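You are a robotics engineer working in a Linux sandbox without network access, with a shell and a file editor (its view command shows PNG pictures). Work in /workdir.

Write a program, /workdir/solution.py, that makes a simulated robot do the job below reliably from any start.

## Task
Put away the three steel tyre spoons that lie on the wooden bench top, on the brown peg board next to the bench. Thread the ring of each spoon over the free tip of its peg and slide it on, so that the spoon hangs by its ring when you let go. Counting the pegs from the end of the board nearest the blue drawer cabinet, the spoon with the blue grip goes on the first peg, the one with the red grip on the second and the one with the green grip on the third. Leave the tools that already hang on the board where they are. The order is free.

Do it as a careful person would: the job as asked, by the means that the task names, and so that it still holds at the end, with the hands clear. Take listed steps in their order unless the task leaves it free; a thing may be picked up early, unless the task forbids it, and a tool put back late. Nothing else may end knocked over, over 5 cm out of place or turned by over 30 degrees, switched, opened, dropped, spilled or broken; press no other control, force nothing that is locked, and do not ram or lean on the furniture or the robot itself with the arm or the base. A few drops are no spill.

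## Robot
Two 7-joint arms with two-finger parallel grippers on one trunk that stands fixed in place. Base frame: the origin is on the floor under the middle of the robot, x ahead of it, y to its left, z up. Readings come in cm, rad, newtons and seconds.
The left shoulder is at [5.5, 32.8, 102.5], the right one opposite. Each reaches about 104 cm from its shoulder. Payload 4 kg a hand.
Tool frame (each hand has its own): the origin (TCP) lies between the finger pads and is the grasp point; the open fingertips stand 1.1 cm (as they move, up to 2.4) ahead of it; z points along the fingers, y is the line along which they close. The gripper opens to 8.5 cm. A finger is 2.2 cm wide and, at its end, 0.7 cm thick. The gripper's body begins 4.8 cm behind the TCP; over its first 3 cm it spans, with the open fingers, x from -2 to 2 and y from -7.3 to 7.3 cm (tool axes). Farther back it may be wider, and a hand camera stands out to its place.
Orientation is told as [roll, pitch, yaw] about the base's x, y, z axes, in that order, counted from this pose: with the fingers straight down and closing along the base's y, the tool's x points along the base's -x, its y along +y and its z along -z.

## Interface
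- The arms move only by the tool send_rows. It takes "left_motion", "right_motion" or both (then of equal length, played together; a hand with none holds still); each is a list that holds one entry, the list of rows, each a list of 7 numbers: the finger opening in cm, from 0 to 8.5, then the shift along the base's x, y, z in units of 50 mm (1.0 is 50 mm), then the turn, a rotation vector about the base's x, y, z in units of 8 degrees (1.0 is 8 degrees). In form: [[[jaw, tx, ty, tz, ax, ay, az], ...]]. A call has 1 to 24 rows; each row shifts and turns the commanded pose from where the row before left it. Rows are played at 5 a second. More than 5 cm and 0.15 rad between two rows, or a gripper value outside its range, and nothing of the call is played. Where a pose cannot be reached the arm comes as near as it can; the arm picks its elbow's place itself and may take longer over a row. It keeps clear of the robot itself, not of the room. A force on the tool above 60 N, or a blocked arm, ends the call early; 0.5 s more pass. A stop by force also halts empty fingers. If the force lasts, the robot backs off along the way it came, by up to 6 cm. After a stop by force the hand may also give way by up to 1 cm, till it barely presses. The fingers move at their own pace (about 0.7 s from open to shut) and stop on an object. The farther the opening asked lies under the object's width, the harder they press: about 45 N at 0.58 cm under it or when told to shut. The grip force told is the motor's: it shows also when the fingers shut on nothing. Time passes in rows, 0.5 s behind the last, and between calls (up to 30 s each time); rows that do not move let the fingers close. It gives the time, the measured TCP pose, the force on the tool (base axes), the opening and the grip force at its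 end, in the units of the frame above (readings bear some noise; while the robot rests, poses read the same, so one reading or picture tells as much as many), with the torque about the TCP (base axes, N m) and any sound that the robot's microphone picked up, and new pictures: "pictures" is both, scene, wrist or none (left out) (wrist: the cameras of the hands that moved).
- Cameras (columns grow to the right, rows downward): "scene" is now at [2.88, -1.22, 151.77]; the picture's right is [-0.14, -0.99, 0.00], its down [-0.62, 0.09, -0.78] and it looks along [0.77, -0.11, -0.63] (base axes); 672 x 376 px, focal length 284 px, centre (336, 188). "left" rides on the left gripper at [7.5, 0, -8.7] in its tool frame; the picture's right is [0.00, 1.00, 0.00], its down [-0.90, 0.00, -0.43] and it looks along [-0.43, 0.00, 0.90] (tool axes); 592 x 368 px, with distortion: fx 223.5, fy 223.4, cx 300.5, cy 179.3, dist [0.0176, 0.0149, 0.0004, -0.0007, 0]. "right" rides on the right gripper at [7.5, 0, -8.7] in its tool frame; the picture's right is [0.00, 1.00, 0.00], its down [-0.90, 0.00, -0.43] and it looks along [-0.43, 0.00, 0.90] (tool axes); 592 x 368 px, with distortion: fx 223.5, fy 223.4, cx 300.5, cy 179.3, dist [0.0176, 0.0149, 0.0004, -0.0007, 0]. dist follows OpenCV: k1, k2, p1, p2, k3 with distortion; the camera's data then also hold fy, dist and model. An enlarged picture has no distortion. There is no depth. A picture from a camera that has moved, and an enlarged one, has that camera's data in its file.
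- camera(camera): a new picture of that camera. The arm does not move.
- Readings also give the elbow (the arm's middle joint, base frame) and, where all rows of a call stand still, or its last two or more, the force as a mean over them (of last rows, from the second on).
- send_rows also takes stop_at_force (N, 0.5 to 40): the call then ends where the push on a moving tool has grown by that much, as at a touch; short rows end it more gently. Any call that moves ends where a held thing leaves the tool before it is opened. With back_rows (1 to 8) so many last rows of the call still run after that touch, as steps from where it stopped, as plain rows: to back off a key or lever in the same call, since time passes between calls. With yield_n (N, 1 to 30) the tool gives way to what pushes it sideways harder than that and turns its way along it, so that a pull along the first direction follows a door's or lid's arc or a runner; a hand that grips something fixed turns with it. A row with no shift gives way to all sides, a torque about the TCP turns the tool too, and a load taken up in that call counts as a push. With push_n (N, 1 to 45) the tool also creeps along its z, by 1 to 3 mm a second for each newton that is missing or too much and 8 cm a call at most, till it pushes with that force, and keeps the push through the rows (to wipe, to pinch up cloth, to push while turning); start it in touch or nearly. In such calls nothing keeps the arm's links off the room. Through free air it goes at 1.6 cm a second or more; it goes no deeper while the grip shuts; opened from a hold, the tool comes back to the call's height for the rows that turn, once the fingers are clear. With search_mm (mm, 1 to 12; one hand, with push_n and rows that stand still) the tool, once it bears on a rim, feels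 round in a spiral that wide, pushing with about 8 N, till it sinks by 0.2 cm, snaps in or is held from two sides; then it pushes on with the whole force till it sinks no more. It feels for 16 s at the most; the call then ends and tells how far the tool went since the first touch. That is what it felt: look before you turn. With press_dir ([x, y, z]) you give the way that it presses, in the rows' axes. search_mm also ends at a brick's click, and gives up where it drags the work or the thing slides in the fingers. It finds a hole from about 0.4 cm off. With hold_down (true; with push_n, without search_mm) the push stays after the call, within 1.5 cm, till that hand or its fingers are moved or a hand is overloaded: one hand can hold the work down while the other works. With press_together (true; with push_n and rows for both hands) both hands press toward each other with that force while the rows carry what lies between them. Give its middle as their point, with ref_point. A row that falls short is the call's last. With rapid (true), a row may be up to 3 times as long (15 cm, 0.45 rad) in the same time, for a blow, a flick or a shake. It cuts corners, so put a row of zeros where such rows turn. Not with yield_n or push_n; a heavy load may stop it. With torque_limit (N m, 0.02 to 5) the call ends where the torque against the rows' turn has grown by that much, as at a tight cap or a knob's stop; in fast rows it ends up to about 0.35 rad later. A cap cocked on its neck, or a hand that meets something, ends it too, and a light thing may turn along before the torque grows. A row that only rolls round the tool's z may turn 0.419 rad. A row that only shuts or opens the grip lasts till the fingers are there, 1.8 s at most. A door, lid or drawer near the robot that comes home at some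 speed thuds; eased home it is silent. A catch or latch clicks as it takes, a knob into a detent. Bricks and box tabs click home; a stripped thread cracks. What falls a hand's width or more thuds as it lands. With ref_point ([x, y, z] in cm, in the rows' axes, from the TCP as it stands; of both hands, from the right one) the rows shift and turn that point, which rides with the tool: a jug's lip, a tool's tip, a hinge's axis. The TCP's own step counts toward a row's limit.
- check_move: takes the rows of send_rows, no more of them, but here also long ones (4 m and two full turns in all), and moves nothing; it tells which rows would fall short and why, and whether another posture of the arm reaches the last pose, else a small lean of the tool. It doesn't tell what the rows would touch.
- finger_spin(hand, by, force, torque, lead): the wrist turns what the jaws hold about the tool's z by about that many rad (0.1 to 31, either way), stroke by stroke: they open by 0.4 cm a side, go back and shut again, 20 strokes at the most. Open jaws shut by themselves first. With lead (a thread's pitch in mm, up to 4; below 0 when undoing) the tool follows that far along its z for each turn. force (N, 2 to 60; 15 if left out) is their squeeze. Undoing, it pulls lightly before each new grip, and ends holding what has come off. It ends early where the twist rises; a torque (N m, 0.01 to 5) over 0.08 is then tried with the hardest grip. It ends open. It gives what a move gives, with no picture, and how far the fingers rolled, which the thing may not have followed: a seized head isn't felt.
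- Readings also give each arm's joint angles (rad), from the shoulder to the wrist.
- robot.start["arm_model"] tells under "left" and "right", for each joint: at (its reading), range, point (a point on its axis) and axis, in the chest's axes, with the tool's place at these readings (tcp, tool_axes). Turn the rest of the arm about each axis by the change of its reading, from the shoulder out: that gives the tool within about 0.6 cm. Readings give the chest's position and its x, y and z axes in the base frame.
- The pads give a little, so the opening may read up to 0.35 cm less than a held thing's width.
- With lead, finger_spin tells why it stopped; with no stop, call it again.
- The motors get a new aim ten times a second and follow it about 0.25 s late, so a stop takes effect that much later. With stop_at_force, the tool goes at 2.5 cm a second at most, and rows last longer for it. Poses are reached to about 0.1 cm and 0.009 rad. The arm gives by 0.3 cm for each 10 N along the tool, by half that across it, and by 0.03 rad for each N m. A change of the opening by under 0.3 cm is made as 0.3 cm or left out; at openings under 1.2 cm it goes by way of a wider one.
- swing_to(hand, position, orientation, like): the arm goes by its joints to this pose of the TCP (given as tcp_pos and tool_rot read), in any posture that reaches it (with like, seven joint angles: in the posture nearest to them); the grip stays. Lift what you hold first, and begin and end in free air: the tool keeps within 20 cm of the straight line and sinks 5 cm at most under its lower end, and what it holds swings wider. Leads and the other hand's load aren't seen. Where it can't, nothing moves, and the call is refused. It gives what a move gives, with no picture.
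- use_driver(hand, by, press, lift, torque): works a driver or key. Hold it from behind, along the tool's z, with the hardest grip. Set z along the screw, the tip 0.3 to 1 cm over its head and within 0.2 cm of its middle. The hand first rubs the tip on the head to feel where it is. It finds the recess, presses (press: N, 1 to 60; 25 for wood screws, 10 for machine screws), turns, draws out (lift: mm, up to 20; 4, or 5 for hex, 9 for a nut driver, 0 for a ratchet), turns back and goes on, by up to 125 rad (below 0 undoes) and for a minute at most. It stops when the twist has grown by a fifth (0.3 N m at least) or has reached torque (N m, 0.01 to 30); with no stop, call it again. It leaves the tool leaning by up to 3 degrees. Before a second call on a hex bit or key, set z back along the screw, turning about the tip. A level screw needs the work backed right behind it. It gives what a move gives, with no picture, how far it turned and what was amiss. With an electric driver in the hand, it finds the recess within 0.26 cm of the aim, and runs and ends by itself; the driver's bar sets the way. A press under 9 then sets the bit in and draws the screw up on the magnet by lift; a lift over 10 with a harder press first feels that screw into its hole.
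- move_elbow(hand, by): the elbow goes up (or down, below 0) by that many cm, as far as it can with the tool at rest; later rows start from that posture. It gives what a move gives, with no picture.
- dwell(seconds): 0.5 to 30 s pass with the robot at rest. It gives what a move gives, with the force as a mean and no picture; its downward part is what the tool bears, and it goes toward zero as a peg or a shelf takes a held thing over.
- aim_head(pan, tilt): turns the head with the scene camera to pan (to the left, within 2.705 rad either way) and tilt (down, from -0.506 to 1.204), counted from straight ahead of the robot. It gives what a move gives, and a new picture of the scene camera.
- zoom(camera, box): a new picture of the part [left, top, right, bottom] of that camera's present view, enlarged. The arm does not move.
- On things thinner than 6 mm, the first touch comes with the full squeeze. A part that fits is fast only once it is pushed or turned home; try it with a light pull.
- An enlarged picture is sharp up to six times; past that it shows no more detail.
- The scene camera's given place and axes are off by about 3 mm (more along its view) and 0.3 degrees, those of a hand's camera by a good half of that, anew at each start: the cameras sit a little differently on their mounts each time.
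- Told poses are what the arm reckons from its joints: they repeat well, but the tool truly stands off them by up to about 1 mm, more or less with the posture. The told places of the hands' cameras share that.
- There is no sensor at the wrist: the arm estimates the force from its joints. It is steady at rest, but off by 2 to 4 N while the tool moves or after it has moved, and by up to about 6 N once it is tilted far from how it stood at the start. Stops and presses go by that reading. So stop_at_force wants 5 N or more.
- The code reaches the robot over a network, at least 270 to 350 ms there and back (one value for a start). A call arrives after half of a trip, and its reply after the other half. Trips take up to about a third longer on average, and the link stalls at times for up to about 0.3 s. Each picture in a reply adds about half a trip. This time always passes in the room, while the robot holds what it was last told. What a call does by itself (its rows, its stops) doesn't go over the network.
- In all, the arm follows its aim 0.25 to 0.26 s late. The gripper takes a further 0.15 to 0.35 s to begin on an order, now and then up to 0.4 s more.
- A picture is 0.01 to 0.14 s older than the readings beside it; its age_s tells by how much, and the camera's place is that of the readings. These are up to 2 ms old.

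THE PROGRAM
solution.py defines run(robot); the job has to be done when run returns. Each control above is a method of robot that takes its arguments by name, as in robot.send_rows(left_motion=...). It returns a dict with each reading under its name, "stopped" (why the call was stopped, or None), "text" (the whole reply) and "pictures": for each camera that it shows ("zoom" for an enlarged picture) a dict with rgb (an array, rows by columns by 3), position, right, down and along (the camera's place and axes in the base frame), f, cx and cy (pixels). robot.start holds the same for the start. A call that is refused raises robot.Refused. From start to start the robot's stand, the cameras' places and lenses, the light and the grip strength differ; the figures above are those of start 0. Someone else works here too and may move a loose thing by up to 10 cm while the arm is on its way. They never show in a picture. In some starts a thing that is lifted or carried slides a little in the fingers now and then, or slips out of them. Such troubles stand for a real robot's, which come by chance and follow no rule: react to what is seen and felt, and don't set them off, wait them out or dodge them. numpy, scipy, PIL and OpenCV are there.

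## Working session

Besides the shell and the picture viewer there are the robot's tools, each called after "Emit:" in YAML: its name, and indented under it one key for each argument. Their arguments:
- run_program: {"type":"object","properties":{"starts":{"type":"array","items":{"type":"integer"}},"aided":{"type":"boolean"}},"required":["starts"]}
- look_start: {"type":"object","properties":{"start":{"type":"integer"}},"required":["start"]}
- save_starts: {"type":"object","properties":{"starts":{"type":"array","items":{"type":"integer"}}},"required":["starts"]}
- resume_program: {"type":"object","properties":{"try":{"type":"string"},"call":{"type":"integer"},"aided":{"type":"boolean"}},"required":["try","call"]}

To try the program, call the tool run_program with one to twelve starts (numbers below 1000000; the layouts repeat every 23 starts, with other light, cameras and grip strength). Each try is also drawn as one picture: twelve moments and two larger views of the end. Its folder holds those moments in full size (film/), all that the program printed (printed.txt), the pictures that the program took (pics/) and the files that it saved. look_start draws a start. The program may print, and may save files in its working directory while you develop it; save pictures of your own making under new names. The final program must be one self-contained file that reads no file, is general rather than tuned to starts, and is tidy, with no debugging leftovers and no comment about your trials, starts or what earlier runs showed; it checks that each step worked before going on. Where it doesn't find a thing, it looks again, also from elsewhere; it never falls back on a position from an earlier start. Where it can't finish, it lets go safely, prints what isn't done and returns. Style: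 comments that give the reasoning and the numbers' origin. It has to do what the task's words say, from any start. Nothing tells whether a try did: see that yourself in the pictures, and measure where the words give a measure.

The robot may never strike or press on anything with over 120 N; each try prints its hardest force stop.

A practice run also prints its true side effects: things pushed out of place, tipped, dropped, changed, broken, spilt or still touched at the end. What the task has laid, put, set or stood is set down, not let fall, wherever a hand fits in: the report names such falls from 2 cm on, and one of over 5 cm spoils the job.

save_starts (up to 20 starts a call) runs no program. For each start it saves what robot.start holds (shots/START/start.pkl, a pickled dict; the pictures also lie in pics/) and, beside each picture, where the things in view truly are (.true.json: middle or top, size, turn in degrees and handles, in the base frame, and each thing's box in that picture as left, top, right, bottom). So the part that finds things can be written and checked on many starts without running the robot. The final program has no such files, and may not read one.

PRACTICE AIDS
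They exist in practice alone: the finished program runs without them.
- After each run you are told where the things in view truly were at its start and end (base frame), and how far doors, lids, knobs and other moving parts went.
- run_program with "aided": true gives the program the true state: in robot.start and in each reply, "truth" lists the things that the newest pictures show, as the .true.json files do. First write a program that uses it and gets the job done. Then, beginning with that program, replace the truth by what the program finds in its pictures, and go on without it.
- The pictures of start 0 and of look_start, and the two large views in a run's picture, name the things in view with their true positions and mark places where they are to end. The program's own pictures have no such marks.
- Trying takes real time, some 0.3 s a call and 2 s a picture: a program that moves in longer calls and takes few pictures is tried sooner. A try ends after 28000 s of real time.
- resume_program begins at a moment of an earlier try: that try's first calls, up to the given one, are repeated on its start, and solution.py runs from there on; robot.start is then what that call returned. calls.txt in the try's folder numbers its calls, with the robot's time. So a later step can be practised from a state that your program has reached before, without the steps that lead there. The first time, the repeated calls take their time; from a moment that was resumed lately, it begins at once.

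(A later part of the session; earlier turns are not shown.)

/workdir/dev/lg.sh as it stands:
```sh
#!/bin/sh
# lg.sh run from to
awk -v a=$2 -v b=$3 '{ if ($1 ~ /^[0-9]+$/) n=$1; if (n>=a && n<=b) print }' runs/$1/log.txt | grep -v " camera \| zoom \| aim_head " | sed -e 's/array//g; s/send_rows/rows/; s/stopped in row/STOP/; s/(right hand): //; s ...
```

```bash
cd /workdir && sed -n 420,900p dev/p2.py; cat dev/dbg.py
```

```text
            with suppress(Setback):
                self.look_in_hand(arm)
            arm.follow([pose for pose in self.way_up()[::-1] if pitch_of(pose.axes) < pitch_of(arm.axes) + 0.1])
        self.set_down(arm)

    def shift(self, spoon):
        """Move a spoon to mid-bench if it lies too near the drawers, too far left or the wrong way round."""
        for margin, arm in itertools.product((2.0, 1.0), (self.right, self.left)):
            hold = self.best_hold(arm, spoon, HOLDS_TO_SHIFT, margin)
            if hold:
                break
        else:
            raise Blocked("neither hand has room to take it where it lies")
        self.go_home(self.right)
        self.grasp(arm, spoon, hold)
        # A centimetre and a half clears the bench and the other spoons, and stays under the knobs.
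        arm.move(arm.tcp + 1.5 * UP, step=1.0)
        heading = self.right.outward(self.mid_bench)
        place = self.mid_bench + (HOLDS_TO_HANG[0] - hold) * level(heading)
        arm.move(np.r_[place[:2], arm.tcp[2] + 1], flat(heading), step=2.0)
        self.set_down(arm)
        self.go_home(arm)

    def pick(self):
        """Find the spoon and take it with the right hand as it has to be held for hanging."""
        for _ in range(3):
            spoon = self.locate(self.colour)
            if spoon is None:
                raise Blocked("it isn't to be seen on the bench")
            hold = self.best_hold(self.right, spoon, HOLDS_TO_HANG)
            if hold:
                self.grasp(self.right, spoon, hold)
                return
            self.shift(spoon)
        raise Setback("it couldn't be brought within reach")

    def clear_away(self):
        """Whatever state a step ended in: leave the hands empty and off the bench."""
        for arm in (self.left, self.right):
            # The spoon may slip out on its way down, too; that ends the move, and the rest is done anew.
            for _ in range(3):
                try:
                    if arm.holding:
                        self.lay_back(arm)
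                    if arm.jaw < NARROW:
                        arm.set_jaw(NARROW)
                    self.go_home(arm)
                    break
                except Setback as setback:
                    print(f"While clearing the {arm.side} hand: {setback}")
            else:
                raise Setback(f"the {arm.side} hand couldn't be cleared")

    # ---- at the board

    def bring_ring(self, peg, place, **options):
        """Put the ring's middle at place with the spoon upright, however it sits in the fingers."""
        axes = upright(peg.inward) @ turn([0, -tilt_of(self.held), 0])
        self.right.move(place - axes @ self.held.ring, axes, **options)

    def ring_miss(self, peg, place):
        """Where the ring is from place: upward, sideways and toward the board."""
        return (self.right.tcp + self.right.axes @ self.held.ring - place) @ upright(peg.inward)

    def thread(self, peg):
        """Pass the ring over the peg's tip, slide it to the middle of the rod and lower it onto it."""
        # Sinking as it goes in, the hole passes the tip dead centre and then clears the rod by 0.4.
        passage = 2.0 * peg.inward - TIP_RISE / 2 * UP
        before, behind = peg.tip - passage, peg.tip + passage
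        middle = peg.tip - TIP_RISE * UP + PEG_LENGTH / 2 * peg.inward
        play = HOLE_RADIUS - PEG_RADIUS
        self.bring_ring(peg, before - 6.0 * peg.inward)
        self.check_hold()
        for _ in range(6):
            self.bring_ring(peg, before, step=1.5)
            self.check_hold()
            if np.hypot(*self.ring_miss(peg, before)[:2]) > 0.25:
                continue
            try:
                self.bring_ring(peg, behind, step=0.5, guard=7)
            except Setback as setback:
                print(f"{self.colour} spoon, at the peg's tip: {setback}")
            # A ring that meets the tip may tip back in the fingers unfelt, so the picture decides.
            self.check_hold()
            miss = self.ring_miss(peg, behind)
            if np.hypot(*miss[:2]) < play + 0.4 and miss[2] > -1.0:
                break
            self.right.move(self.right.tcp - 3.0 * peg.inward, step=0.5)
            self.check_hold()
        else:
            raise Setback("its ring didn't go over the peg's tip")
        self.bring_ring(peg, middle, step=0.5, guard=10)
        borne = self.right.sink(play + 0.7, 0.1)
        self.look_in_hand(self.right)
        miss = self.ring_miss(peg, middle - play * UP)
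        if np.hypot(*miss[:2]) > (0.6 if borne else 0.35) or abs(miss[2]) > 2.5:
            raise Setback("its ring didn't come to rest on the peg")

    def unthread(self, peg):
        """Draw the held spoon back from the board, lifting its ring over the tip if it is on the peg."""
        with suppress(Setback):
            self.look_in_hand(self.right)
        miss = self.ring_miss(peg, peg.tip - TIP_RISE / 2 * UP)
        if miss[2] > -0.5:
            self.right.move(self.right.tcp - upright(peg.inward)[:, :2] @ miss[:2], step=0.3)
        if miss[2] > -5.0:
            self.right.move(self.right.tcp - (miss[2] + 5.0) * peg.inward, step=0.5, guard=15)

    def hang(self):
        peg = self.pegs[PEG_OF[self.colour]]
        self.go_front()
        try:
            self.thread(peg)
        except Setback as setback:
            if self.right.holding:
                self.unthread(peg)
                raise
            # It may have come loose with its ring already on the peg.
            print(f"{self.colour} spoon: {setback}")
        self.right.set_jaw(NARROW)
        self.right.move(self.right.tcp - 4 * peg.inward, step=1.0)
        if not self.hangs(self.colour):
            raise Setback("it doesn't hang on its peg")
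        self.waiting.remove(self.colour)
        self.go_front()

    # ---- the whole

    def put_away(self, colour):
        """Hang one spoon, beginning afresh from a new look at the bench after each setback."""
        self.colour = colour
        for attempt in range(8):
            try:
                self.pick()
                # The limit eases, lest a camera that reads deep should turn down every grasp.
                self.stand_up(MOST_CREEP + 0.03 * attempt)
                self.hang()
                return
            except Setback as setback:
                print(f"{colour} spoon: {setback}")
                self.clear_away()
                if isinstance(setback, Blocked):
                    return

    def do(self):
        # The left hand only helps out. It first draws back from the drawers, as a swing needs room.
        self.left.move(HOME["left"])
        self.left.take_posture()
        self.right.take_posture()
        self.survey_bench()
        self.survey_pegs()
        self.go_front()
        order = list(self.waiting)
        # A spoon that is hidden or hemmed in gets its turn again when the others are off the bench.
        for _ in range(3):
            for colour in list(self.waiting):
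                self.put_away(colour)
            self.go_front()
            self.waiting = [colour for colour in order if not self.hangs(colour)]
            self.go_front()
            if not self.waiting:
                break


def run(robot):
    job = Job(robot)
    try:
        job.do()
    except Setback as setback:
        print(f"Giving up: {setback}")
        if job.colour is not None:
            with suppress(Setback):
                job.clear_away()
    for colour in PEG_OF:
        print(f"Not done: the {colour} spoon is not on its peg." if colour in job.waiting
              else f"The {colour} spoon hangs on peg {PEG_OF[colour] + 1}.")


# ---- development wrapper
import pickle, builtins, time as _time, traceback
_run = run
def _log(*a):
    with open('log.txt', 'a') as f: builtins.print(*a, file=f)
def print(*a):
    _log('>>', *a); builtins.print(*a)
np.set_printoptions(precision=2, suppress=True, linewidth=170)
def _trace(cls, name):
    f = getattr(cls, name)
    static = isinstance(cls.__dict__[name], staticmethod)
    def g(*a, **k):
        r = f(*a, **k)
        out = r
        if isinstance(r, Spoon): out = ('ring', r.ring, 'u', r.axes[:, 0].round(3))
        _log('   ', name, [x for x in a if isinstance(x, (str, float))], '->', out)
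        return r
    setattr(cls, name, staticmethod(g) if static else g)
for _n in ('locate', 'hangs', 'still_there', 'ring_miss', 'best_hold'): _trace(Job, _n)
_lih = Job.look_in_hand
def _l(self, arm):
    _lih(self, arm); _log('    in_hand', self.held.ring, 'tilt %.1f' % np.degrees(tilt_of(self.held)), 'creep %.2f' % (pad_depth(self.held) - self.seated))
Job.look_in_hand = _l
_ls = lying_spoon
def lying_spoon(*a):
    r = _ls(*a); _log('    lying', a[1], r and (r.ring, r.axes[:, 0])); return r
_sb = Job.survey_bench
def _s(self):
    _sb(self); _log('    bench', self.height, self.cabinets, self.mid_bench, self.waiting)
Job.survey_bench = _s
_fp = find_pegs
def find_pegs(*a):
    r = _fp(*a); _log('    pegs', [p.tip for p in r[0]], r[0][0].inward if r[0] else '', r[1]); return r
_call = Link.call
def _c(self, control, **k):
    r = _call(self, control, **k)
    self.n = getattr(self, 'n', 0) + 1
    h = 'left' if 'left_motion' in k or k.get('hand') == 'left' or k.get('camera') == 'left' else 'right'
    R = self.readings
    _log(self.n, control, h[0], R['time'], R[h + '_tcp_pos'], 'F', R[h + '_contact_force'], 'w', R[h + '_opening'], R[h + '_grip_force'], 'q', np.array(R[h + '_joint angles']), (r.get('stopped') or '')[:110],
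         [l for l in r['text'].split('\n') if 'sound' in l or 'hear' in l or 'microph' in l] or '')
    if r.get('pictures'):
        pickle.dump({**R, **r}, open('%03d.pkl' % self.n, 'wb'))
    return r
Link.call = _c
```

```bash
cd /workdir && cat runs/013_start4/printed.txt; grep -n "bench\|in_hand\|>>" runs/013_start4/log.txt | cut -c1-200; ls runs/013_start4 | head -20
```

```text
red spoon: a move was stopped (stopped in row 6 (right hand): the held thing left the tool; the commanded pose is now the measured one)
red spoon: it no longer lies where it did
blue spoon: a move was stopped (stopped in row 9 (right hand): the held thing left the tool; the commanded pose is now the measured one)
blue spoon: a move was stopped (stopped in row 10 (right hand): the held thing left the tool; the commanded pose is now the measured one)
green spoon: a move was stopped (stopped in row 18 (right hand): the held thing left the tool; the commanded pose is now the measured one)
The blue spoon hangs on peg 1.
The red spoon hangs on peg 2.
The green spoon hangs on peg 3.
17:    bench 86.84563098540222 Cabinets(toward=array([ 1., -0.,  0.]), distance=np.float64(62.66611209681973)) [ 41.67  12.48 132.  ] ['red', 'blue', 'green']
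59:>> red spoon: a move was stopped (stopped in row 6 (right hand): the held thing left the tool; the commanded pose is now the measured one)
73:>> red spoon: it no longer lies where it did
123:    in_hand [8.13 0.06 2.01] tilt -1.2 creep 0.03
127:    in_hand [8.15 0.14 1.85] tilt -0.7 creep -0.06
130:    in_hand [8.23 0.13 1.89] tilt -0.7 creep -0.02
134:    in_hand [8.18 0.13 1.9 ] tilt -0.7 creep -0.01
139:    in_hand [8.17 0.1  1.87] tilt -0.6 creep -0.03
168:>> blue spoon: a move was stopped (stopped in row 9 (right hand): the held thing left the tool; the commanded pose is now the measured one)
191:>> blue spoon: a move was stopped (stopped in row 10 (right hand): the held thing left the tool; the commanded pose is now the measured one)
216:    in_hand [8.07 0.1  1.99] tilt -0.8 creep 0.07
220:    in_hand [8.15 0.14 1.86] tilt -0.4 creep -0.01
223:    in_hand [8.18 0.13 1.84] tilt -0.5 creep -0.04
227:    in_hand [8.12 0.12 1.83] tilt -0.4 creep -0.04
232:    in_hand [8.11 0.13 1.84] tilt -0.4 creep -0.02
261:>> green spoon: a move was stopped (stopped in row 18 (right hand): the held thing left the tool; the commanded pose is now the measured one)
312:    in_hand [8.11 0.1  2.  ] tilt -1.0 creep 0.11
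316:    in_hand [7.73 0.1  1.93] tilt -1.1 creep 0.03
319:    in_hand [7.7  0.11 1.92] tilt -1.0 creep 0.03
323:    in_hand [7.76 0.12 1.89] tilt -1.0 creep 0.00
328:    in_hand [7.73 0.11 1.88] tilt -0.9 creep 0.01
346:>> The blue spoon hangs on peg 1.
347:>> The red spoon hangs on peg 2.
348:>> The green spoon hangs on peg 3.
004.pkl
005.pkl
006.pkl
007.pkl
008.pkl
009.pkl
010.pkl
013.pkl
015.pkl
017.pkl
019.pkl
021.pkl
023.pkl
025.pkl
027.pkl
029.pkl
030.pkl
033.pkl
035.pkl
039.pkl
```

```bash
cd /workdir && cat runs/013_start11/printed.txt; grep -n "bench\|in_hand\|>>" runs/013_start11/log.txt | cut -c1-200; ls runs/013_start11 | grep -v pkl
```

```text
green spoon: a move was stopped (stopped in row 6 (right hand): the held thing left the tool; the commanded pose is now the measured one)
green spoon: a move was stopped (stopped in row 18 (right hand): the held thing left the tool; the commanded pose is now the measured one)
The blue spoon hangs on peg 1.
The red spoon hangs on peg 2.
The green spoon hangs on peg 3.
17:    bench 87.21620000619357 Cabinets(toward=array([ 1., -0.,  0.]), distance=np.float64(67.43587275368591)) [ 46.44   8.28 132.  ] ['red', 'blue', 'green']
60:    in_hand [ 8.11 -0.15  2.52] tilt -1.5 creep -0.04
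64:    in_hand [ 8.19 -0.08  2.4 ] tilt -1.2 creep -0.12
67:    in_hand [ 7.37 -0.08  2.35] tilt -0.9 creep -0.12
71:    in_hand [ 7.39 -0.1   2.4 ] tilt -1.2 creep -0.11
75:    in_hand [ 7.37 -0.09  2.39] tilt -1.0 creep -0.08
80:    in_hand [ 7.34 -0.1   2.41] tilt -1.0 creep -0.07
110:    in_hand [ 7.78 -0.12  2.46] tilt 1.6 creep 0.31
114:    in_hand [ 6.93 -0.07  2.53] tilt 0.4 creep 0.22
117:    in_hand [ 6.95 -0.08  2.52] tilt 0.4 creep 0.21
121:    in_hand [ 6.94 -0.16  2.59] tilt 0.4 creep 0.28
126:    in_hand [ 6.69 -0.12  2.55] tilt 0.7 creep 0.27
155:>> green spoon: a move was stopped (stopped in row 6 (right hand): the held thing left the tool; the commanded pose is now the measured one)
178:>> green spoon: a move was stopped (stopped in row 18 (right hand): the held thing left the tool; the commanded pose is now the measured one)
230:    in_hand [ 8.17 -0.16  2.31] tilt -0.5 creep 0.03
234:    in_hand [ 8.23 -0.13  2.13] tilt 0.1 creep -0.06
237:    in_hand [ 8.22 -0.11  2.33] tilt -0.4 creep 0.06
241:    in_hand [ 7.69 -0.12  2.31] tilt -0.3 creep 0.06
246:    in_hand [ 7.66 -0.13  2.27] tilt -0.4 creep 0.02
264:>> The blue spoon hangs on peg 1.
265:>> The red spoon hangs on peg 2.
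266:>> The green spoon hangs on peg 3.
calls.txt
film
film.png
log.txt
pics
printed.txt
solution.py
```

```bash
cd /workdir && dev/lg.sh 013_start4 30 125 200 | head -120
```

```text
 lying red (([45.76, 21.8 , 86.82]), ([1. , 0.01, 0. ]))
 locate ['red'] -> ('ring', ([45.76, 21.8 , 86.82]), 'u', ([1. , 0.01, 0. ]))
 best_hold [] -> 8.2
31 swing_to r 60.9 [39.99, -37.98, 115.01] F [1.0, 1.4, 0.4] w 8.5 0.2 q [-0.07 0.07 0.08 1.46 -0.01 1.62 0.16] 
32 rows r 65.7 [37.5, 21.75, 100.76] F [1.3, -0.1, 0.7] w 4.25 0.1 q [ 0.98 0.88 -0.23 0.64 0.18 1.64 -1.11] 
 lying red (([46.2 , 21.95, 86.61]), ([1., 0., 0.]))
34 rows r 71.2 [37.94, 21.91, 90.48] F [2.0, 0.6, 0.6] w 4.25 0.1 q [ 0.94 0.92 -0.26 0.9 0.21 1.34 -1.15] 
 still_there [] -> ('ring', ([46.2 , 21.93, 86.58]), 'u', ([ 1., -0., 0.]))
36 rows r 72.9 [38.05, 21.95, 89.63] F [1.7, 0.6, -0.2] w 4.25 0.0 q [ 0.94 0.92 -0.26 0.91 0.21 1.33 -1.15] 
37 rows r 76.2 [38.04, 22.04, 88.21] F [1.1, -0.3, 1.6] w 4.21 0.0 q [ 0.95 0.94 -0.25 0.92 0.21 1.31 -1.16] STOP 12 the force on the tool changed by as much as was asked; the commanded pose now 
38 rows r 77.4 [38.02, 22.06, 88.48] F [0.4, 0.0, 0.4] w 4.25 0.0 q [ 0.95 0.94 -0.25 0.92 0.21 1.31 -1.16] 
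 still_there [] -> ('ring', ([46.16, 21.91, 86.57]), 'u', ([ 1., -0., 0.]))
40 rows r 79.7 [38.07, 22.01, 88.45] F [0.8, 1.3, 2.8] w 2.42 43.2 q [ 0.94 0.94 -0.25 0.92 0.21 1.3 -1.16] 
41 rows r 81.3 [38.04, 21.98, 92.39] F [1.7, 0.3, -2.1] w 2.42 42.8 q [ 0.95 0.91 -0.25 0.86 0.2 1.4 -1.15] 
42 rows r 83.9 [41.64, 12.55, 92.47] F [0.7, 2.1, -2.1] w 2.42 42.5 q [ 0.69 0.78 -0.46 1.17 0.34 1.26 -0.23] 
43 rows r 85.9 [41.69, 12.38, 98.27] F [2.2, 0.4, 0.0] w 0.0 33.8 q [ 0.59 0.41 -0.43 1.77 0.43 0.47 -0.38] STOP 6 the held thing left the tool; the commanded pose is now the measured one ['heard: thu
>> red spoon: a move was stopped (STOP 6 the held thing left the tool; the commanded pose is now the measured one)
44 rows r 87.9 [41.69, 12.4, 98.29] F [2.2, 0.3, 0.1] w 4.17 0.0 q [ 0.59 0.41 -0.43 1.77 0.43 0.47 -0.38] 
45 rows r 89.1 [41.72, 12.37, 101.41] F [1.5, 1.4, 2.0] w 4.17 0.1 q [ 0.56 0.37 -0.48 1.71 0.38 0.56 -0.33] 
46 rows r 93.1 [39.98, -38.04, 115.02] F [0.7, 1.2, -0.6] w 4.17 0.2 q [-0.16 0.07 -0.01 1.45 -0. 1.62 0.15] 
 lying red (([47.66, 19.36, 86.54]), ([0.62, 0.79, 0. ]))
 locate ['red'] -> ('ring', ([47.66, 19.36, 86.54]), 'u', ([0.62, 0.79, 0. ]))
 best_hold [] -> 8.2
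49 rows r 99.5 [42.56, 12.89, 100.43] F [1.7, 0.8, 0.0] w 4.17 0.0 q [ 0.71 0.74 -0.43 0.95 0.29 1.49 -0.16] 
 lying red (([47.9 , 19.55, 86.67]), ([0.62, 0.79, 0. ]))
51 rows r 104.9 [42.91, 13.09, 90.6] F [2.7, 2.2, 0.1] w 4.17 0.1 q [ 0.7 0.82 -0.41 1.13 0.31 1.24 -0.18] 
>> red spoon: it no longer lies where it did
53 rows r 107.2 [42.86, 13.13, 101.35] F [0.4, 1.9, -0.9] w 4.17 0.0 q [ 0.73 0.75 -0.41 0.9 0.27 1.53 -0.14] 
54 rows r 111.5 [40.02, -38.13, 115.06] F [1.1, 1.9, -0.4] w 4.17 0.1 q [-0.16 0.07 -0. 1.45 -0. 1.62 0.16] 
 lying red (([55.86, 23.95, 86.55]), ([0.61, 0.79, 0. ]))
 locate ['red'] -> ('ring', ([55.86, 23.95, 86.55]), 'u', ([0.61, 0.79, 0. ]))
 best_hold [] -> None
 best_hold [2.0] -> 13.6
57 rows r 118.0 [47.52, 13.28, 102.08] F [2.4, 2.1, 0.3] w 4.17 0.1 q [ 0.72 0.85 -0.38 0.67 0.29 1.66 -0.05] 
 lying red (([56.12, 24.14, 86.61]), ([0.61, 0.79, 0. ]))
59 rows r 124.0 [47.79, 13.35, 90.42] F [2.4, 0.8, 0.2] w 4.17 0.1 q [ 0.69 0.9 -0.37 0.95 0.3 1.33 -0.08] 
 still_there [] -> ('ring', ([56.12, 24.1 , 86.55]), 'u', ([0.61, 0.79, 0. ]))
61 rows r 125.7 [47.78, 13.38, 89.68] F [1.9, 1.4, 0.7] w 4.17 0.0 q [ 0.69 0.9 -0.37 0.98 0.3 1.3 -0.09] 
62 rows r 128.8 [47.78, 13.38, 88.22] F [1.5, -1.6, 2.0] w 4.17 0.3 q [ 0.69 0.92 -0.36 1. 0.3 1.27 -0.09] STOP 11 the force on the tool changed by as much as was asked; the commanded pose now 
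63 rows r 130.0 [47.75, 13.38, 88.45] F [2.0, -0.4, 0.1] w 4.17 0.1 q [ 0.69 0.91 -0.36 1. 0.3 1.27 -0.09] 
 still_there [] -> ('ring', ([56.08, 24.06, 86.55]), 'u', ([0.61, 0.79, 0. ]))
65 rows r 132.5 [47.86, 13.36, 88.44] F [2.2, 0.5, -0.2] w 2.18 43.0 q [ 0.69 0.92 -0.36 1. 0.3 1.27 -0.09] 
66 rows r 133.9 [47.81, 13.32, 89.93] F [1.7, -0.2, -2.2] w 2.18 43.0 q [ 0.69 0.9 -0.36 0.97 0.29 1.31 -0.09] 
67 rows r 136.1 [38.2, 8.27, 90.93] F [1.0, 1.4, -1.1] w 2.18 42.7 q [ 0.68 0.66 -0.39 1.44 0.27 1.09 -0.22] 
68 rows r 137.7 [38.24, 8.29, 89.12] F [1.8, 1.8, -0.5] w 2.18 42.7 q [ 0.68 0.68 -0.38 1.46 0.27 1.05 -0.22] 
69 rows r 140.1 [38.25, 8.29, 88.42] F [1.4, 1.2, -0.9] w 2.18 42.9 q [ 0.68 0.69 -0.38 1.46 0.27 1.04 -0.22] STOP 8 the force on the tool changed by as much as was asked; the commanded pose now l 
70 rows r 142.1 [38.26, 8.3, 88.43] F [1.1, 0.9, 0.8] w 4.25 0.1 q [ 0.68 0.69 -0.38 1.46 0.27 1.04 -0.22] 
71 rows r 143.5 [38.21, 8.31, 92.43] F [1.5, 1.8, 1.2] w 4.25 0.1 q [ 0.68 0.64 -0.39 1.41 0.25 1.14 -0.2 ] 
72 rows r 145.1 [38.26, 8.33, 101.41] F [0.3, 1.0, -0.1] w 4.25 0.1 q [ 0.68 0.57 -0.41 1.23 0.22 1.38 -0.17] 
73 rows r 149.1 [39.94, -38.07, 115.02] F [1.8, 1.1, 0.8] w 4.25 0.0 q [-0.1 0.07 0.05 1.46 -0. 1.62 0.15] 
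 lying red (([46.55, 18.81, 86.53]), ([0.62, 0.78, 0. ]))
 locate ['red'] -> ('ring', ([46.55, 18.81, 86.53]), 'u', ([0.62, 0.78, 0. ]))
 best_hold [] -> 8.2
76 rows r 155.5 [41.49, 12.43, 100.37] F [1.2, 1.5, 1.3] w 4.25 0.2 q [ 0.74 0.71 -0.36 1. 0.24 1.47 -0.15] 
 lying red (([46.79, 19.03, 86.66]), ([0.62, 0.79, 0. ]))
78 rows r 160.8 [41.64, 12.5, 90.54] F [1.6, 1.9, 2.0] w 4.25 0.1 q [ 0.73 0.78 -0.35 1.19 0.26 1.21 -0.17] 
 still_there [] -> ('ring', ([46.76, 18.98, 86.6 ]), 'u', ([0.62, 0.78, 0. ]))
80 rows r 162.5 [41.69, 12.62, 89.78] F [1.7, 1.4, 1.1] w 4.25 0.2 q [ 0.73 0.79 -0.34 1.2 0.26 1.2 -0.17] 
81 rows r 165.7 [41.7, 12.58, 88.19] F [2.0, 1.3, 1.8] w 4.25 0.0 q [ 0.73 0.81 -0.34 1.23 0.27 1.15 -0.18] STOP 12 the force on the tool changed by as much as was asked; the commanded pose now 
82 rows r 166.9 [41.67, 12.59, 88.4] F [2.4, 1.3, 1.3] w 4.25 0.1 q [ 0.73 0.81 -0.34 1.22 0.26 1.16 -0.18] 
 still_there [] -> ('ring', ([46.78, 18.97, 86.59]), 'u', ([0.62, 0.79, 0. ]))
84 rows r 169.5 [41.67, 12.58, 88.39] F [2.2, 1.5, 1.3] w 2.42 42.6 q [ 0.73 0.81 -0.34 1.22 0.26 1.16 -0.18] 
85 rows r 171.1 [41.72, 12.63, 92.42] F [1.1, 0.3, -0.3] w 2.42 42.4 q [ 0.73 0.76 -0.35 1.17 0.25 1.25 -0.17] 
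86 rows r 172.3 [41.6, 12.43, 92.37] F [1.8, 0.9, -0.8] w 2.42 42.8 q [ 0.73 0.76 -0.34 1.18 0.25 1.24 -0.17] 
87 rows r 177.3 [41.79, 12.46, 132.06] F [1.6, 1.8, 1.0] w 2.42 42.9 q [ 1.39 -0.07 0.46 2.03 -0.1 -0.4 0.12] 
 in_hand [8.13 0.06 2.01] tilt -1.2 creep 0.03
89 rows r 182.8 [49.91, -39.91, 132.07] F [1.7, 1.3, -0.7] w 2.42 42.8 q [ 0.71 -0.58 0.6 2.27 -0.62 -0.32 0.91] 
90 rows r 185.4 [61.77, -45.51, 130.75] F [1.1, 4.1, -1.3] w 2.42 42.3 q [ 1.36 -0.6 1.25 2.08 -0.33 -0.42 0.87] 
 in_hand [8.15 0.14 1.85] tilt -0.7 creep -0.06
92 rows r 188.0 [67.9, -45.5, 130.73] F [1.1, 2.6, -0.6] w 2.42 42.7 q [ 1.62 -0.59 1.48 1.94 -0.3 -0.43 0.88] 
 in_hand [8.23 0.13 1.89] tilt -0.7 creep -0.02
 ring_miss [] -> [ 0.05 0.04 -0. ]
94 rows r 191.3 [71.86, -45.4, 130.19] F [-0.2, 2.2, -2.5] w 2.42 42.9 q [ 1.79 -0.63 1.61 1.85 -0.31 -0.44 0.92] 
 in_hand [8.18 0.13 1.9 ] tilt -0.7 creep -0.01
 ring_miss [] -> [-0.04 0.02 -0.01]
96 rows r 193.9 [74.38, -45.38, 129.97] F [0.2, 3.7, 0.1] w 2.42 42.2 q [ 1.88 -0.64 1.69 1.77 -0.32 -0.41 0.94] 
97 rows r 197.5 [74.4, -45.45, 129.26] F [0.4, 4.6, 1.6] w 2.42 42.8 q [ 1.89 -0.66 1.68 1.79 -0.3 -0.44 0.93] STOP 14 the force on the tool changed by as much as was asked; the commanded pose now 
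 in_hand [8.17 0.1 1.87] tilt -0.6 creep -0.03
 ring_miss [] -> [0.04 0.03 0.01]
99 rows r 199.8 [74.4, -45.34, 129.26] F [0.7, 4.2, 1.1] w 4.25 0.1 q [ 1.88 -0.66 1.68 1.78 -0.3 -0.42 0.94] 
100 rows r 202.4 [70.42, -45.35, 129.28] F [1.7, 3.2, 0.9] w 4.25 0.1 q [ 1.74 -0.63 1.57 1.9 -0.28 -0.44 0.9 ] 
101 rows r 204.0 [63.61, -45.55, 131.37] F [0.8, 5.2, 0.9] w 8.5 0.0 q [ 1.41 -0.56 1.32 2.01 -0.32 -0.38 0.84] 
 hangs ['red'] -> True
103 rows r 206.6 [50.04, -40.01, 131.97] F [1.9, 1.6, 1.6] w 8.5 0.1 q [ 0.7 -0.57 0.6 2.27 -0.6 -0.31 0.89] 
 lying blue (([55. , -2.99, 86.53]), ([1., 0., 0.]))
 locate ['blue'] -> ('ring', ([55. , -2.99, 86.53]), 'u', ([1., 0., 0.]))
 best_hold [] -> 8.2
106 swing_to r 215.2 [40.04, -38.04, 115.05] F [2.8, 1.5, 0.1] w 8.5 0.1 q [-0.06 0.07 0.1 1.45 -0.01 1.62 0.16] 
107 rows r 218.7 [46.77, -2.9, 100.31] F [0.5, 0.3, 1.5] w 4.21 0.0 q [ 0.55 0.51 -0.15 1.32 0.08 1.32 -0.7 ] 
 lying blue (([55.2 , -3.07, 86.7 ]), ([ 1., -0., 0.]))
109 rows r 224.0 [46.95, -3.12, 90.59] F [1.8, 1.0, 2.1] w 4.21 0.0 q [ 0.52 0.6 -0.17 1.5 0.11 1.04 -0.71] 
 still_there [] -> ('ring', ([55.19, -3.08, 86.6 ]), 'u', ([ 1., -0., 0.]))
111 rows r 225.7 [47.05, -3.03, 89.79] F [0.7, 1.6, 2.1] w 4.21 0.1 q [ 0.53 0.62 -0.16 1.5 0.11 1.03 -0.73] 
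112 rows r 229.0 [47.0, -3.05, 88.24] F [1.1, -0.5, 1.7] w 4.21 0.2 q [ 0.53 0.64 -0.16 1.53 0.12 0.99 -0.73] STOP 12 the force on the tool changed by as much as was asked; the commanded pose now 
113 rows r 230.2 [47.01, -3.03, 88.43] F [2.2, 0.0, 0.7] w 4.21 0.0 q [ 0.53 0.63 -0.16 1.53 0.12 0.99 -0.73] 
 still_there [] -> ('ring', ([55.18, -3.06, 86.58]), 'u', ([ 1., -0., 0.]))
115 rows r 232.7 [47.0, -3.03, 88.43] F [1.8, -0.1, 2.4] w 2.42 43.2 q [ 0.53 0.63 -0.16 1.53 0.11 0.99 -0.72] 
116 rows r 234.3 [47.02, -3.03, 92.41] F [1.8, -0.1, -2.6] w 2.42 42.7 q [ 0.52 0.58 -0.17 1.47 0.1 1.09 -0.71] 
117 rows r 236.9 [41.62, 12.5, 92.32] F [3.7, 0.2, -2.5] w 2.42 43.2 q [ 0.73 0.76 -0.36 1.17 0.27 1.25 -0.2 ] 
118 rows r 239.6 [41.7, 12.45, 103.44] F [1.4, 2.2, 2.5] w 0.0 34.3 q [ 0.9 0.24 0. 2.03 0.5 -0. -0.5 ] STOP 9 the held thing left the tool; the commanded pose is now the measured one ['heard: thud']
>> blue spoon: a move was stopped (STOP 9 the held thing left the tool; the commanded pose is now the measured one)
119 rows r 241.6 [41.66, 12.46, 103.44] F [1.3, 2.4, 2.6] w 4.17 0.2 q [ 0.91 0.24 0.01 2.03 0.5 -0. -0.5 ] 
120 rows r 245.7 [40.08, -38.01, 115.0] F [2.7, -0.2, -0.1] w 4.17 0.0 q [ 0.07 0.07 0.24 1.46 -0.02 1.62 0.17] 
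 lying blue (([52.11, 20.34, 86.52]), ([0.77, 0.63, 0. ]))
 locate ['blue'] -> ('ring', ([52.11, 20.34, 86.52]), 'u', ([0.77, 0.63, 0. ]))
 best_hold [] -> 8.2
123 rows r 252.1 [45.83, 15.19, 100.42] F [-0.3, 0.3, 0.5] w 4.17 0.2 q [ 0.83 0.84 -0.15 0.72 0.11 1.59 -0.25] 
 lying blue (([52.34, 20.5 , 86.61]), ([0.77, 0.63, 0. ]))
125 rows r 257.4 [45.98, 15.28, 90.51] F [1.1, 0.8, 2.4] w 4.17 0.1 q [ 0.81 0.88 -0.15 0.95 0.12 1.31 -0.26] 
```

View /workdir/runs/013_start4/film.png

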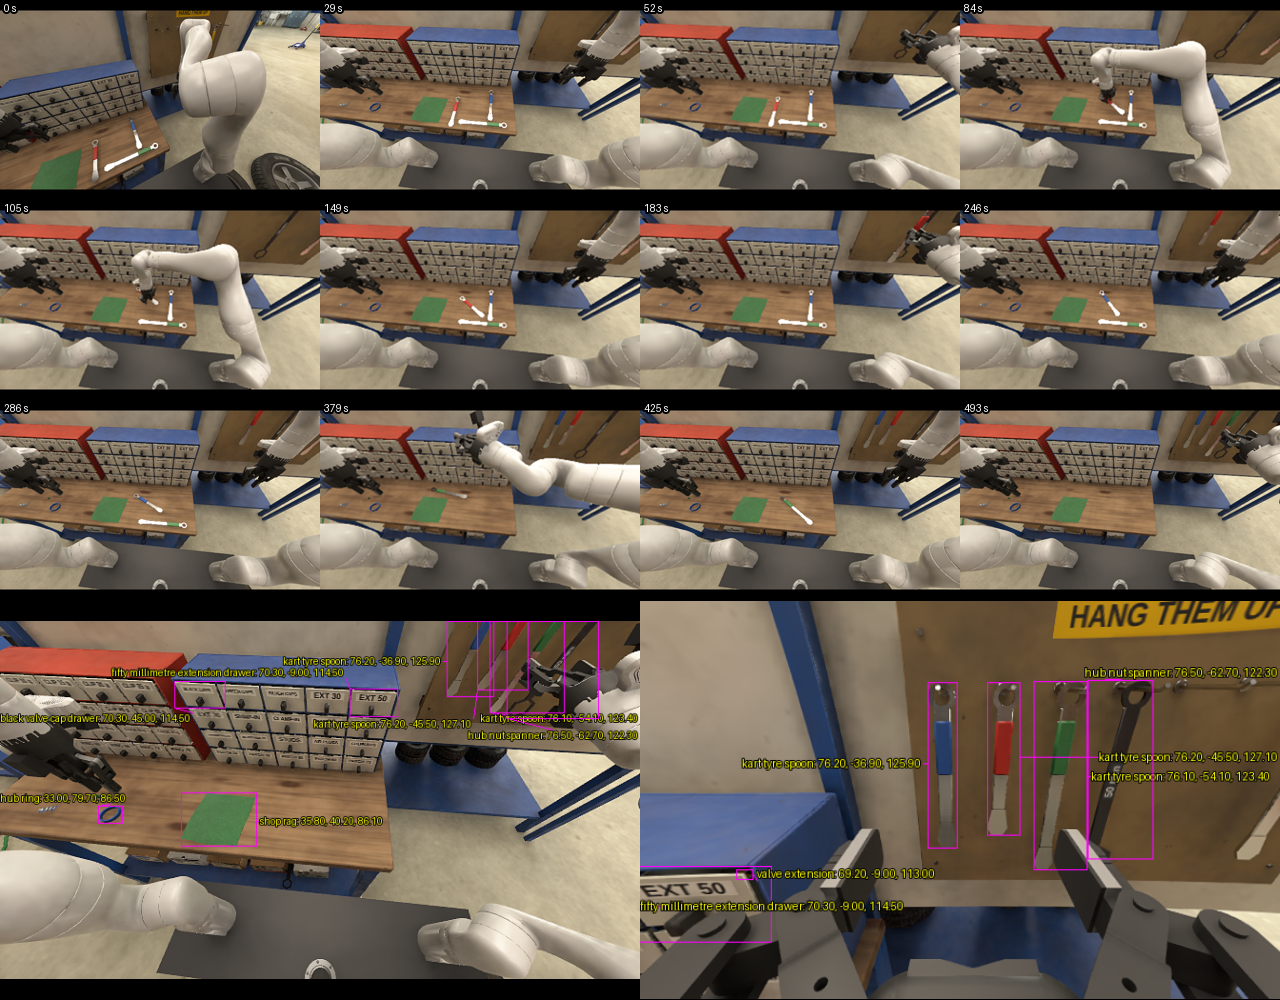

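```bash
cd /workdir && dev/lg.sh 013_start4 125 235 200 | sed -n '28,130p'
```

```text
150 rows r 307.9 [41.76, 12.38, 92.42] F [1.3, 0.7, -1.2] w 2.42 42.8 q [ 0.74 0.75 -0.3 1.17 0.21 1.24 -0.14] 
151 rows r 312.9 [41.64, 12.49, 132.04] F [0.6, 0.7, 0.5] w 2.42 42.9 q [ 1.42 -0.07 0.48 2.04 -0.13 -0.41 0.15] 
 in_hand [8.07 0.1 1.99] tilt -0.8 creep 0.07
153 rows r 317.6 [49.93, -39.97, 131.94] F [2.4, 3.5, -1.8] w 2.42 42.7 q [ 0.74 -0.59 0.61 2.27 -0.68 -0.33 0.98] 
154 rows r 319.4 [61.81, -36.77, 130.86] F [0.7, 3.1, -0.4] w 2.42 43.1 q [ 1.37 -0.39 1.17 2.13 -0.42 -0.54 0.73] 
 in_hand [8.15 0.14 1.86] tilt -0.4 creep -0.01
156 rows r 321.9 [67.85, -36.79, 130.82] F [0.6, 1.8, -0.8] w 2.42 42.9 q [ 1.73 -0.38 1.54 1.99 -0.37 -0.51 0.72] 
 in_hand [8.18 0.13 1.84] tilt -0.5 creep -0.04
 ring_miss [] -> [ 0.06 -0.04 -0.03]
158 rows r 325.2 [71.83, -36.88, 130.3] F [1.2, 3.4, -0.2] w 2.42 43.3 q [ 1.96 -0.43 1.74 1.89 -0.38 -0.52 0.76] 
 in_hand [8.12 0.12 1.83] tilt -0.4 creep -0.04
 ring_miss [] -> [-0.02 0.11 -0.05]
160 rows r 327.9 [74.42, -36.75, 130.05] F [0.8, 1.6, -1.5] w 2.42 42.8 q [ 2.09 -0.47 1.84 1.83 -0.4 -0.53 0.81] 
161 rows r 331.2 [74.43, -36.78, 129.31] F [1.7, 1.8, 1.9] w 2.42 42.9 q [ 2.09 -0.5 1.83 1.85 -0.38 -0.57 0.81] STOP 12 the force on the tool changed by as much as was asked; the commanded pose now 
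 in_hand [8.11 0.13 1.84] tilt -0.4 creep -0.02
 ring_miss [] -> [ 0.01 0.05 -0.01]
163 rows r 333.5 [74.42, -36.78, 129.32] F [2.0, 2.2, 1.9] w 4.25 0.1 q [ 2.09 -0.49 1.84 1.84 -0.39 -0.55 0.81] 
164 rows r 335.3 [70.43, -36.66, 129.25] F [2.6, 3.5, 0.4] w 4.25 0.1 q [ 1.92 -0.42 1.71 1.96 -0.36 -0.57 0.74] 
165 rows r 337.4 [63.67, -36.98, 131.47] F [1.5, 3.1, 1.9] w 8.5 0.0 q [ 1.42 -0.34 1.25 2.07 -0.38 -0.48 0.67] 
 hangs ['blue'] -> True
167 rows r 339.9 [50.0, -39.99, 132.05] F [3.6, 2.0, 2.1] w 8.5 0.0 q [ 0.72 -0.58 0.61 2.27 -0.6 -0.31 0.9 ] 
 lying green (([ 28.09, -11.99, 86.61]), ([ 0.01, -1. , 0. ]))
 locate ['green'] -> ('ring', ([ 28.09, -11.99, 86.61]), 'u', ([ 0.01, -1. , 0. ]))
 best_hold [] -> 8.2
170 swing_to r 348.6 [39.99, -38.06, 115.0] F [1.3, -0.2, 0.4] w 8.5 0.0 q [-0.07 0.07 0.09 1.45 -0.01 1.62 0.16] 
171 rows r 352.4 [27.91, -3.65, 100.43] F [2.2, 0.0, 0.6] w 4.17 0.1 q [ 0.61 0.21 -0.38 1.78 0.08 1.17 -2.57] 
 lying green (([ 27.93, -12.17, 86.62]), ([-0.01, -1. , 0. ]))
173 rows r 357.7 [28.02, -4.07, 90.54] F [2.2, -0.3, 0.6] w 4.17 0.0 q [ 0.65 0.34 -0.34 1.98 0.14 0.85 -2.64] 
 still_there [] -> ('ring', ([ 27.87, -12.16, 86.67]), 'u', ([-0., -1., 0.]))
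175 rows r 359.5 [27.89, -3.89, 89.77] F [1.5, 0.1, 1.3] w 4.17 0.0 q [ 0.67 0.35 -0.33 1.99 0.16 0.82 -2.66] 
176 rows r 362.6 [27.93, -3.94, 88.21] F [2.8, 0.7, 1.0] w 4.17 0.0 q [ 0.67 0.38 -0.32 2.01 0.17 0.77 -2.66] STOP 12 the force on the tool changed by as much as was asked; the commanded pose now 
177 rows r 363.8 [27.93, -3.93, 88.44] F [3.0, 0.7, 1.2] w 4.17 0.1 q [ 0.67 0.38 -0.32 2.01 0.16 0.78 -2.66] 
 still_there [] -> ('ring', ([ 27.88, -12.17, 86.7 ]), 'u', ([-0., -1., 0.]))
179 rows r 366.3 [27.93, -3.93, 88.43] F [3.1, 0.8, 1.4] w 2.42 43.0 q [ 0.67 0.38 -0.32 2.01 0.16 0.78 -2.66] 
180 rows r 367.9 [27.91, -3.97, 92.45] F [2.4, 0.9, -1.7] w 2.42 42.8 q [ 0.66 0.31 -0.33 1.94 0.12 0.91 -2.62] 
181 rows r 373.1 [41.76, 12.47, 92.38] F [1.4, 0.3, -2.4] w 2.42 43.4 q [ 0.53 0.88 -0.82 1.15 0.61 1.35 -0.4 ] 
182 rows r 379.1 [41.67, 12.45, 132.14] F [1.0, 1.2, 2.6] w 0.0 30.4 q [ 1.1 -0.06 0.18 2.03 -0.07 -0.4 0.08] STOP 18 the held thing left the tool; the commanded pose is now the measured one ['heard: 
>> green spoon: a move was stopped (STOP 18 the held thing left the tool; the commanded pose is now the measured one)
183 rows r 381.1 [41.69, 12.46, 132.13] F [0.7, 1.1, 2.4] w 4.17 0.2 q [ 1.1 -0.06 0.18 2.03 -0.07 -0.4 0.08] 
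184 rows r 385.8 [39.88, -37.99, 115.08] F [2.5, 0.0, 2.1] w 4.17 0.0 q [-0.33 0.07 -0.2 1.45 0.01 1.62 0.13] 
 lying green (([52.61, 43.52, 86.61]), ([0.29, 0.96, 0. ]))
 locate ['green'] -> ('ring', ([52.61, 43.52, 86.61]), 'u', ([0.28, 0.96, 0. ]))
 best_hold [] -> None
 best_hold [2.0] -> None
 best_hold [2.0] -> 9.6
187 rows l 391.2 [49.88, 34.3, 100.49] F [0.8, -0.2, -1.5] w 4.21 0.1 q [-0.21 0.36 -0.25 1.56 0.09 1.24 -1.34] 
 lying green (([52.63, 43.85, 86.93]), ([0.28, 0.96, 0. ]))
189 rows l 396.4 [49.98, 34.59, 90.82] F [0.2, -0.3, -0.1] w 4.21 0.2 q [-0.19 0.47 -0.22 1.74 0.12 0.94 -1.36] 
 still_there [] -> ('ring', ([52.64, 43.77, 86.95]), 'u', ([0.28, 0.96, 0. ]))
191 rows l 398.3 [50.02, 34.56, 90.07] F [1.4, -0.7, -1.1] w 4.21 0.0 q [-0.19 0.48 -0.21 1.74 0.12 0.93 -1.37] 
192 rows l 401.8 [50.03, 34.5, 88.24] F [-0.1, -1.6, -0.1] w 4.21 0.1 q [-0.18 0.51 -0.2 1.77 0.13 0.88 -1.38] STOP 13 (left hand): the force on the tool changed by as much as was asked; the commanded
193 rows l 403.0 [50.01, 34.53, 88.45] F [0.6, -0.8, -0.7] w 4.21 0.1 q [-0.18 0.5 -0.2 1.77 0.13 0.87 -1.38] 
 still_there [] -> ('ring', ([52.63, 43.77, 86.94]), 'u', ([0.28, 0.96, 0. ]))
195 rows l 405.6 [50.02, 34.52, 88.45] F [1.0, -1.0, -0.3] w 2.42 42.9 q [-0.18 0.5 -0.21 1.77 0.13 0.87 -1.38] 
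196 rows l 407.0 [50.06, 34.57, 89.96] F [0.0, -1.2, -3.7] w 2.42 42.9 q [-0.18 0.48 -0.21 1.74 0.12 0.93 -1.37] 
197 rows l 410.6 [40.67, 11.38, 90.89] F [-0.2, -0.2, -2.6] w 2.42 42.2 q [ 0.29 0.42 -0.37 1.84 0.19 0.91 -1.64] 
198 rows l 412.1 [40.71, 11.44, 89.19] F [0.8, -2.3, -2.7] w 2.42 42.9 q [ 0.29 0.45 -0.35 1.86 0.2 0.86 -1.65] 
199 rows l 414.6 [40.8, 11.4, 88.44] F [-0.1, -0.3, -2.8] w 2.42 42.9 q [ 0.3 0.47 -0.35 1.86 0.2 0.85 -1.64] STOP 8 (left hand): the force on the tool changed by as much as was asked; the commanded p
200 rows l 416.6 [40.8, 11.4, 88.44] F [-0.3, -1.1, -1.2] w 4.25 0.0 q [ 0.3 0.47 -0.35 1.86 0.2 0.85 -1.64] 
201 rows l 418.0 [40.79, 11.41, 92.39] F [0.5, -0.9, -0.8] w 4.25 0.1 q [ 0.28 0.4 -0.36 1.81 0.17 0.96 -1.61] 
202 rows l 419.6 [40.8, 11.44, 101.43] F [1.8, -0.9, -0.5] w 4.25 0.0 q [ 0.27 0.3 -0.37 1.64 0.11 1.23 -1.56] 
203 rows l 423.3 [25.91, 51.97, 114.88] F [0.8, -2.0, -0.2] w 4.25 0.0 q [-0.35 -0.11 0.36 1.63 0.04 1.62 0.71] 
 lying green (([46.76, 18.79, 86.57]), ([0.63, 0.78, 0. ]))
 locate ['green'] -> ('ring', ([46.76, 18.79, 86.57]), 'u', ([0.63, 0.78, 0. ]))
 best_hold [] -> 8.2
206 rows r 429.4 [41.52, 12.47, 100.38] F [1.4, 0.6, 1.1] w 4.17 0.1 q [ 0.67 0.74 -0.55 0.99 0.37 1.49 -0.24] 
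 lying green (([46.93, 18.99, 86.65]), ([0.63, 0.78, 0. ]))
208 rows r 434.7 [41.85, 12.52, 90.61] F [2.5, -0.9, 2.5] w 4.17 0.1 q [ 0.65 0.82 -0.53 1.18 0.39 1.24 -0.27] 
 still_there [] -> ('ring', ([46.93, 18.95, 86.73]), 'u', ([0.62, 0.78, 0. ]))
210 rows r 436.5 [41.73, 12.63, 89.86] F [1.4, 0.2, 2.4] w 4.17 0.0 q [ 0.65 0.82 -0.52 1.2 0.4 1.22 -0.27] 
211 rows r 439.9 [41.84, 12.56, 88.22] F [1.4, -0.4, 2.3] w 4.17 0.1 q [ 0.65 0.84 -0.51 1.22 0.41 1.18 -0.27] STOP 13 the force on the tool changed by as much as was asked; the commanded pose now 
212 rows r 441.1 [41.84, 12.6, 88.43] F [1.3, 0.3, 0.9] w 4.17 0.1 q [ 0.65 0.83 -0.51 1.22 0.41 1.18 -0.27] 
 still_there [] -> ('ring', ([46.96, 18.93, 86.69]), 'u', ([0.62, 0.78, 0. ]))
214 rows r 443.4 [41.76, 12.53, 88.45] F [0.8, 1.0, 1.5] w 2.42 42.8 q [ 0.65 0.83 -0.52 1.23 0.4 1.17 -0.27] 
215 rows r 445.1 [41.78, 12.6, 92.43] F [1.6, 0.2, -1.8] w 2.42 42.5 q [ 0.65 0.79 -0.52 1.17 0.38 1.27 -0.25] 
216 rows r 446.3 [41.7, 12.46, 92.33] F [2.7, 0.8, -2.9] w 2.42 43.2 q [ 0.65 0.8 -0.52 1.16 0.38 1.28 -0.26] 
217 rows r 451.7 [41.72, 12.4, 132.1] F [2.1, 1.1, -1.7] w 2.42 42.8 q [ 1.74 -0.1 0.77 2.04 -0.19 -0.41 0.24] 
 in_hand [8.11 0.1 2. ] tilt -1.0 creep 0.11
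219 rows r 456.6 [49.97, -40.03, 131.94] F [2.1, 2.0, -0.3] w 2.42 42.9 q [ 0.9 -0.65 0.64 2.27 -0.9 -0.45 1.25] 
220 rows r 459.6 [61.84, -54.04, 130.77] F [1.6, 2.2, -1.4] w 2.42 43.2 q [ 1.37 -0.83 1.27 1.96 -0.56 -0.28 1.34] 
 in_hand [7.73 0.1 1.93] tilt -1.1 creep 0.03
222 rows r 462.3 [67.79, -53.96, 131.25] F [1.3, 2.8, -0.1] w 2.42 43.2 q [ 1.57 -0.83 1.39 1.82 -0.57 -0.3 1.37] 
 in_hand [7.7 0.11 1.92] tilt -1.0 creep 0.03
 ring_miss [] -> [ 0.07 -0.04 -0.11]
224 rows r 465.6 [71.88, -54.1, 130.61] F [1.4, 2.7, -0.1] w 2.42 42.9 q [ 1.7 -0.85 1.49 1.73 -0.54 -0.3 1.38] 
 in_hand [7.76 0.12 1.89] tilt -1.0 creep 0.00
 ring_miss [] -> [-0.02 0.04 -0.03]
226 rows r 468.4 [74.42, -54.03, 130.47] F [1.7, 2.7, -0.3] w 2.42 42.8 q [ 1.77 -0.86 1.54 1.66 -0.53 -0.3 1.38] 
227 rows r 471.5 [74.41, -54.08, 129.69] F [2.6, 2.0, 3.8] w 2.42 42.3 q [ 1.78 -0.88 1.53 1.68 -0.5 -0.32 1.38] STOP 12 the force on the tool changed by as much as was asked; the commanded pose now 
 in_hand [7.73 0.11 1.88] tilt -0.9 creep 0.01
 ring_miss [] -> [ 0.06 0.01 -0.03]
229 rows r 474.0 [74.39, -53.99, 129.66] F [2.8, 1.9, 3.7] w 4.25 0.2 q [ 1.78 -0.88 1.53 1.68 -0.5 -0.32 1.38] 
230 rows r 476.0 [70.41, -54.04, 129.68] F [2.6, 2.3, 1.5] w 4.25 0.0 q [ 1.66 -0.87 1.46 1.79 -0.49 -0.33 1.35] 
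231 rows r 477.9 [63.65, -54.14, 131.35] F [1.9, 1.2, 2.1] w 8.5 0.1 q [ 1.41 -0.77 1.33 1.89 -0.55 -0.24 1.29] 
 hangs ['green'] -> True
233 rows r 480.6 [50.02, -39.94, 132.0] F [1.7, 2.1, 1.4] w 8.5 0.0 q [ 0.87 -0.64 0.63 2.27 -0.87 -0.43 1.2 ] 
234 rows r 482.9 [63.64, -45.52, 131.41] F [1.2, 2.5, 2.6] w 8.5 0.0 q [ 1.46 -0.66 1.26 2. -0.57 -0.42 1.17] 
 hangs ['red'] -> True
```

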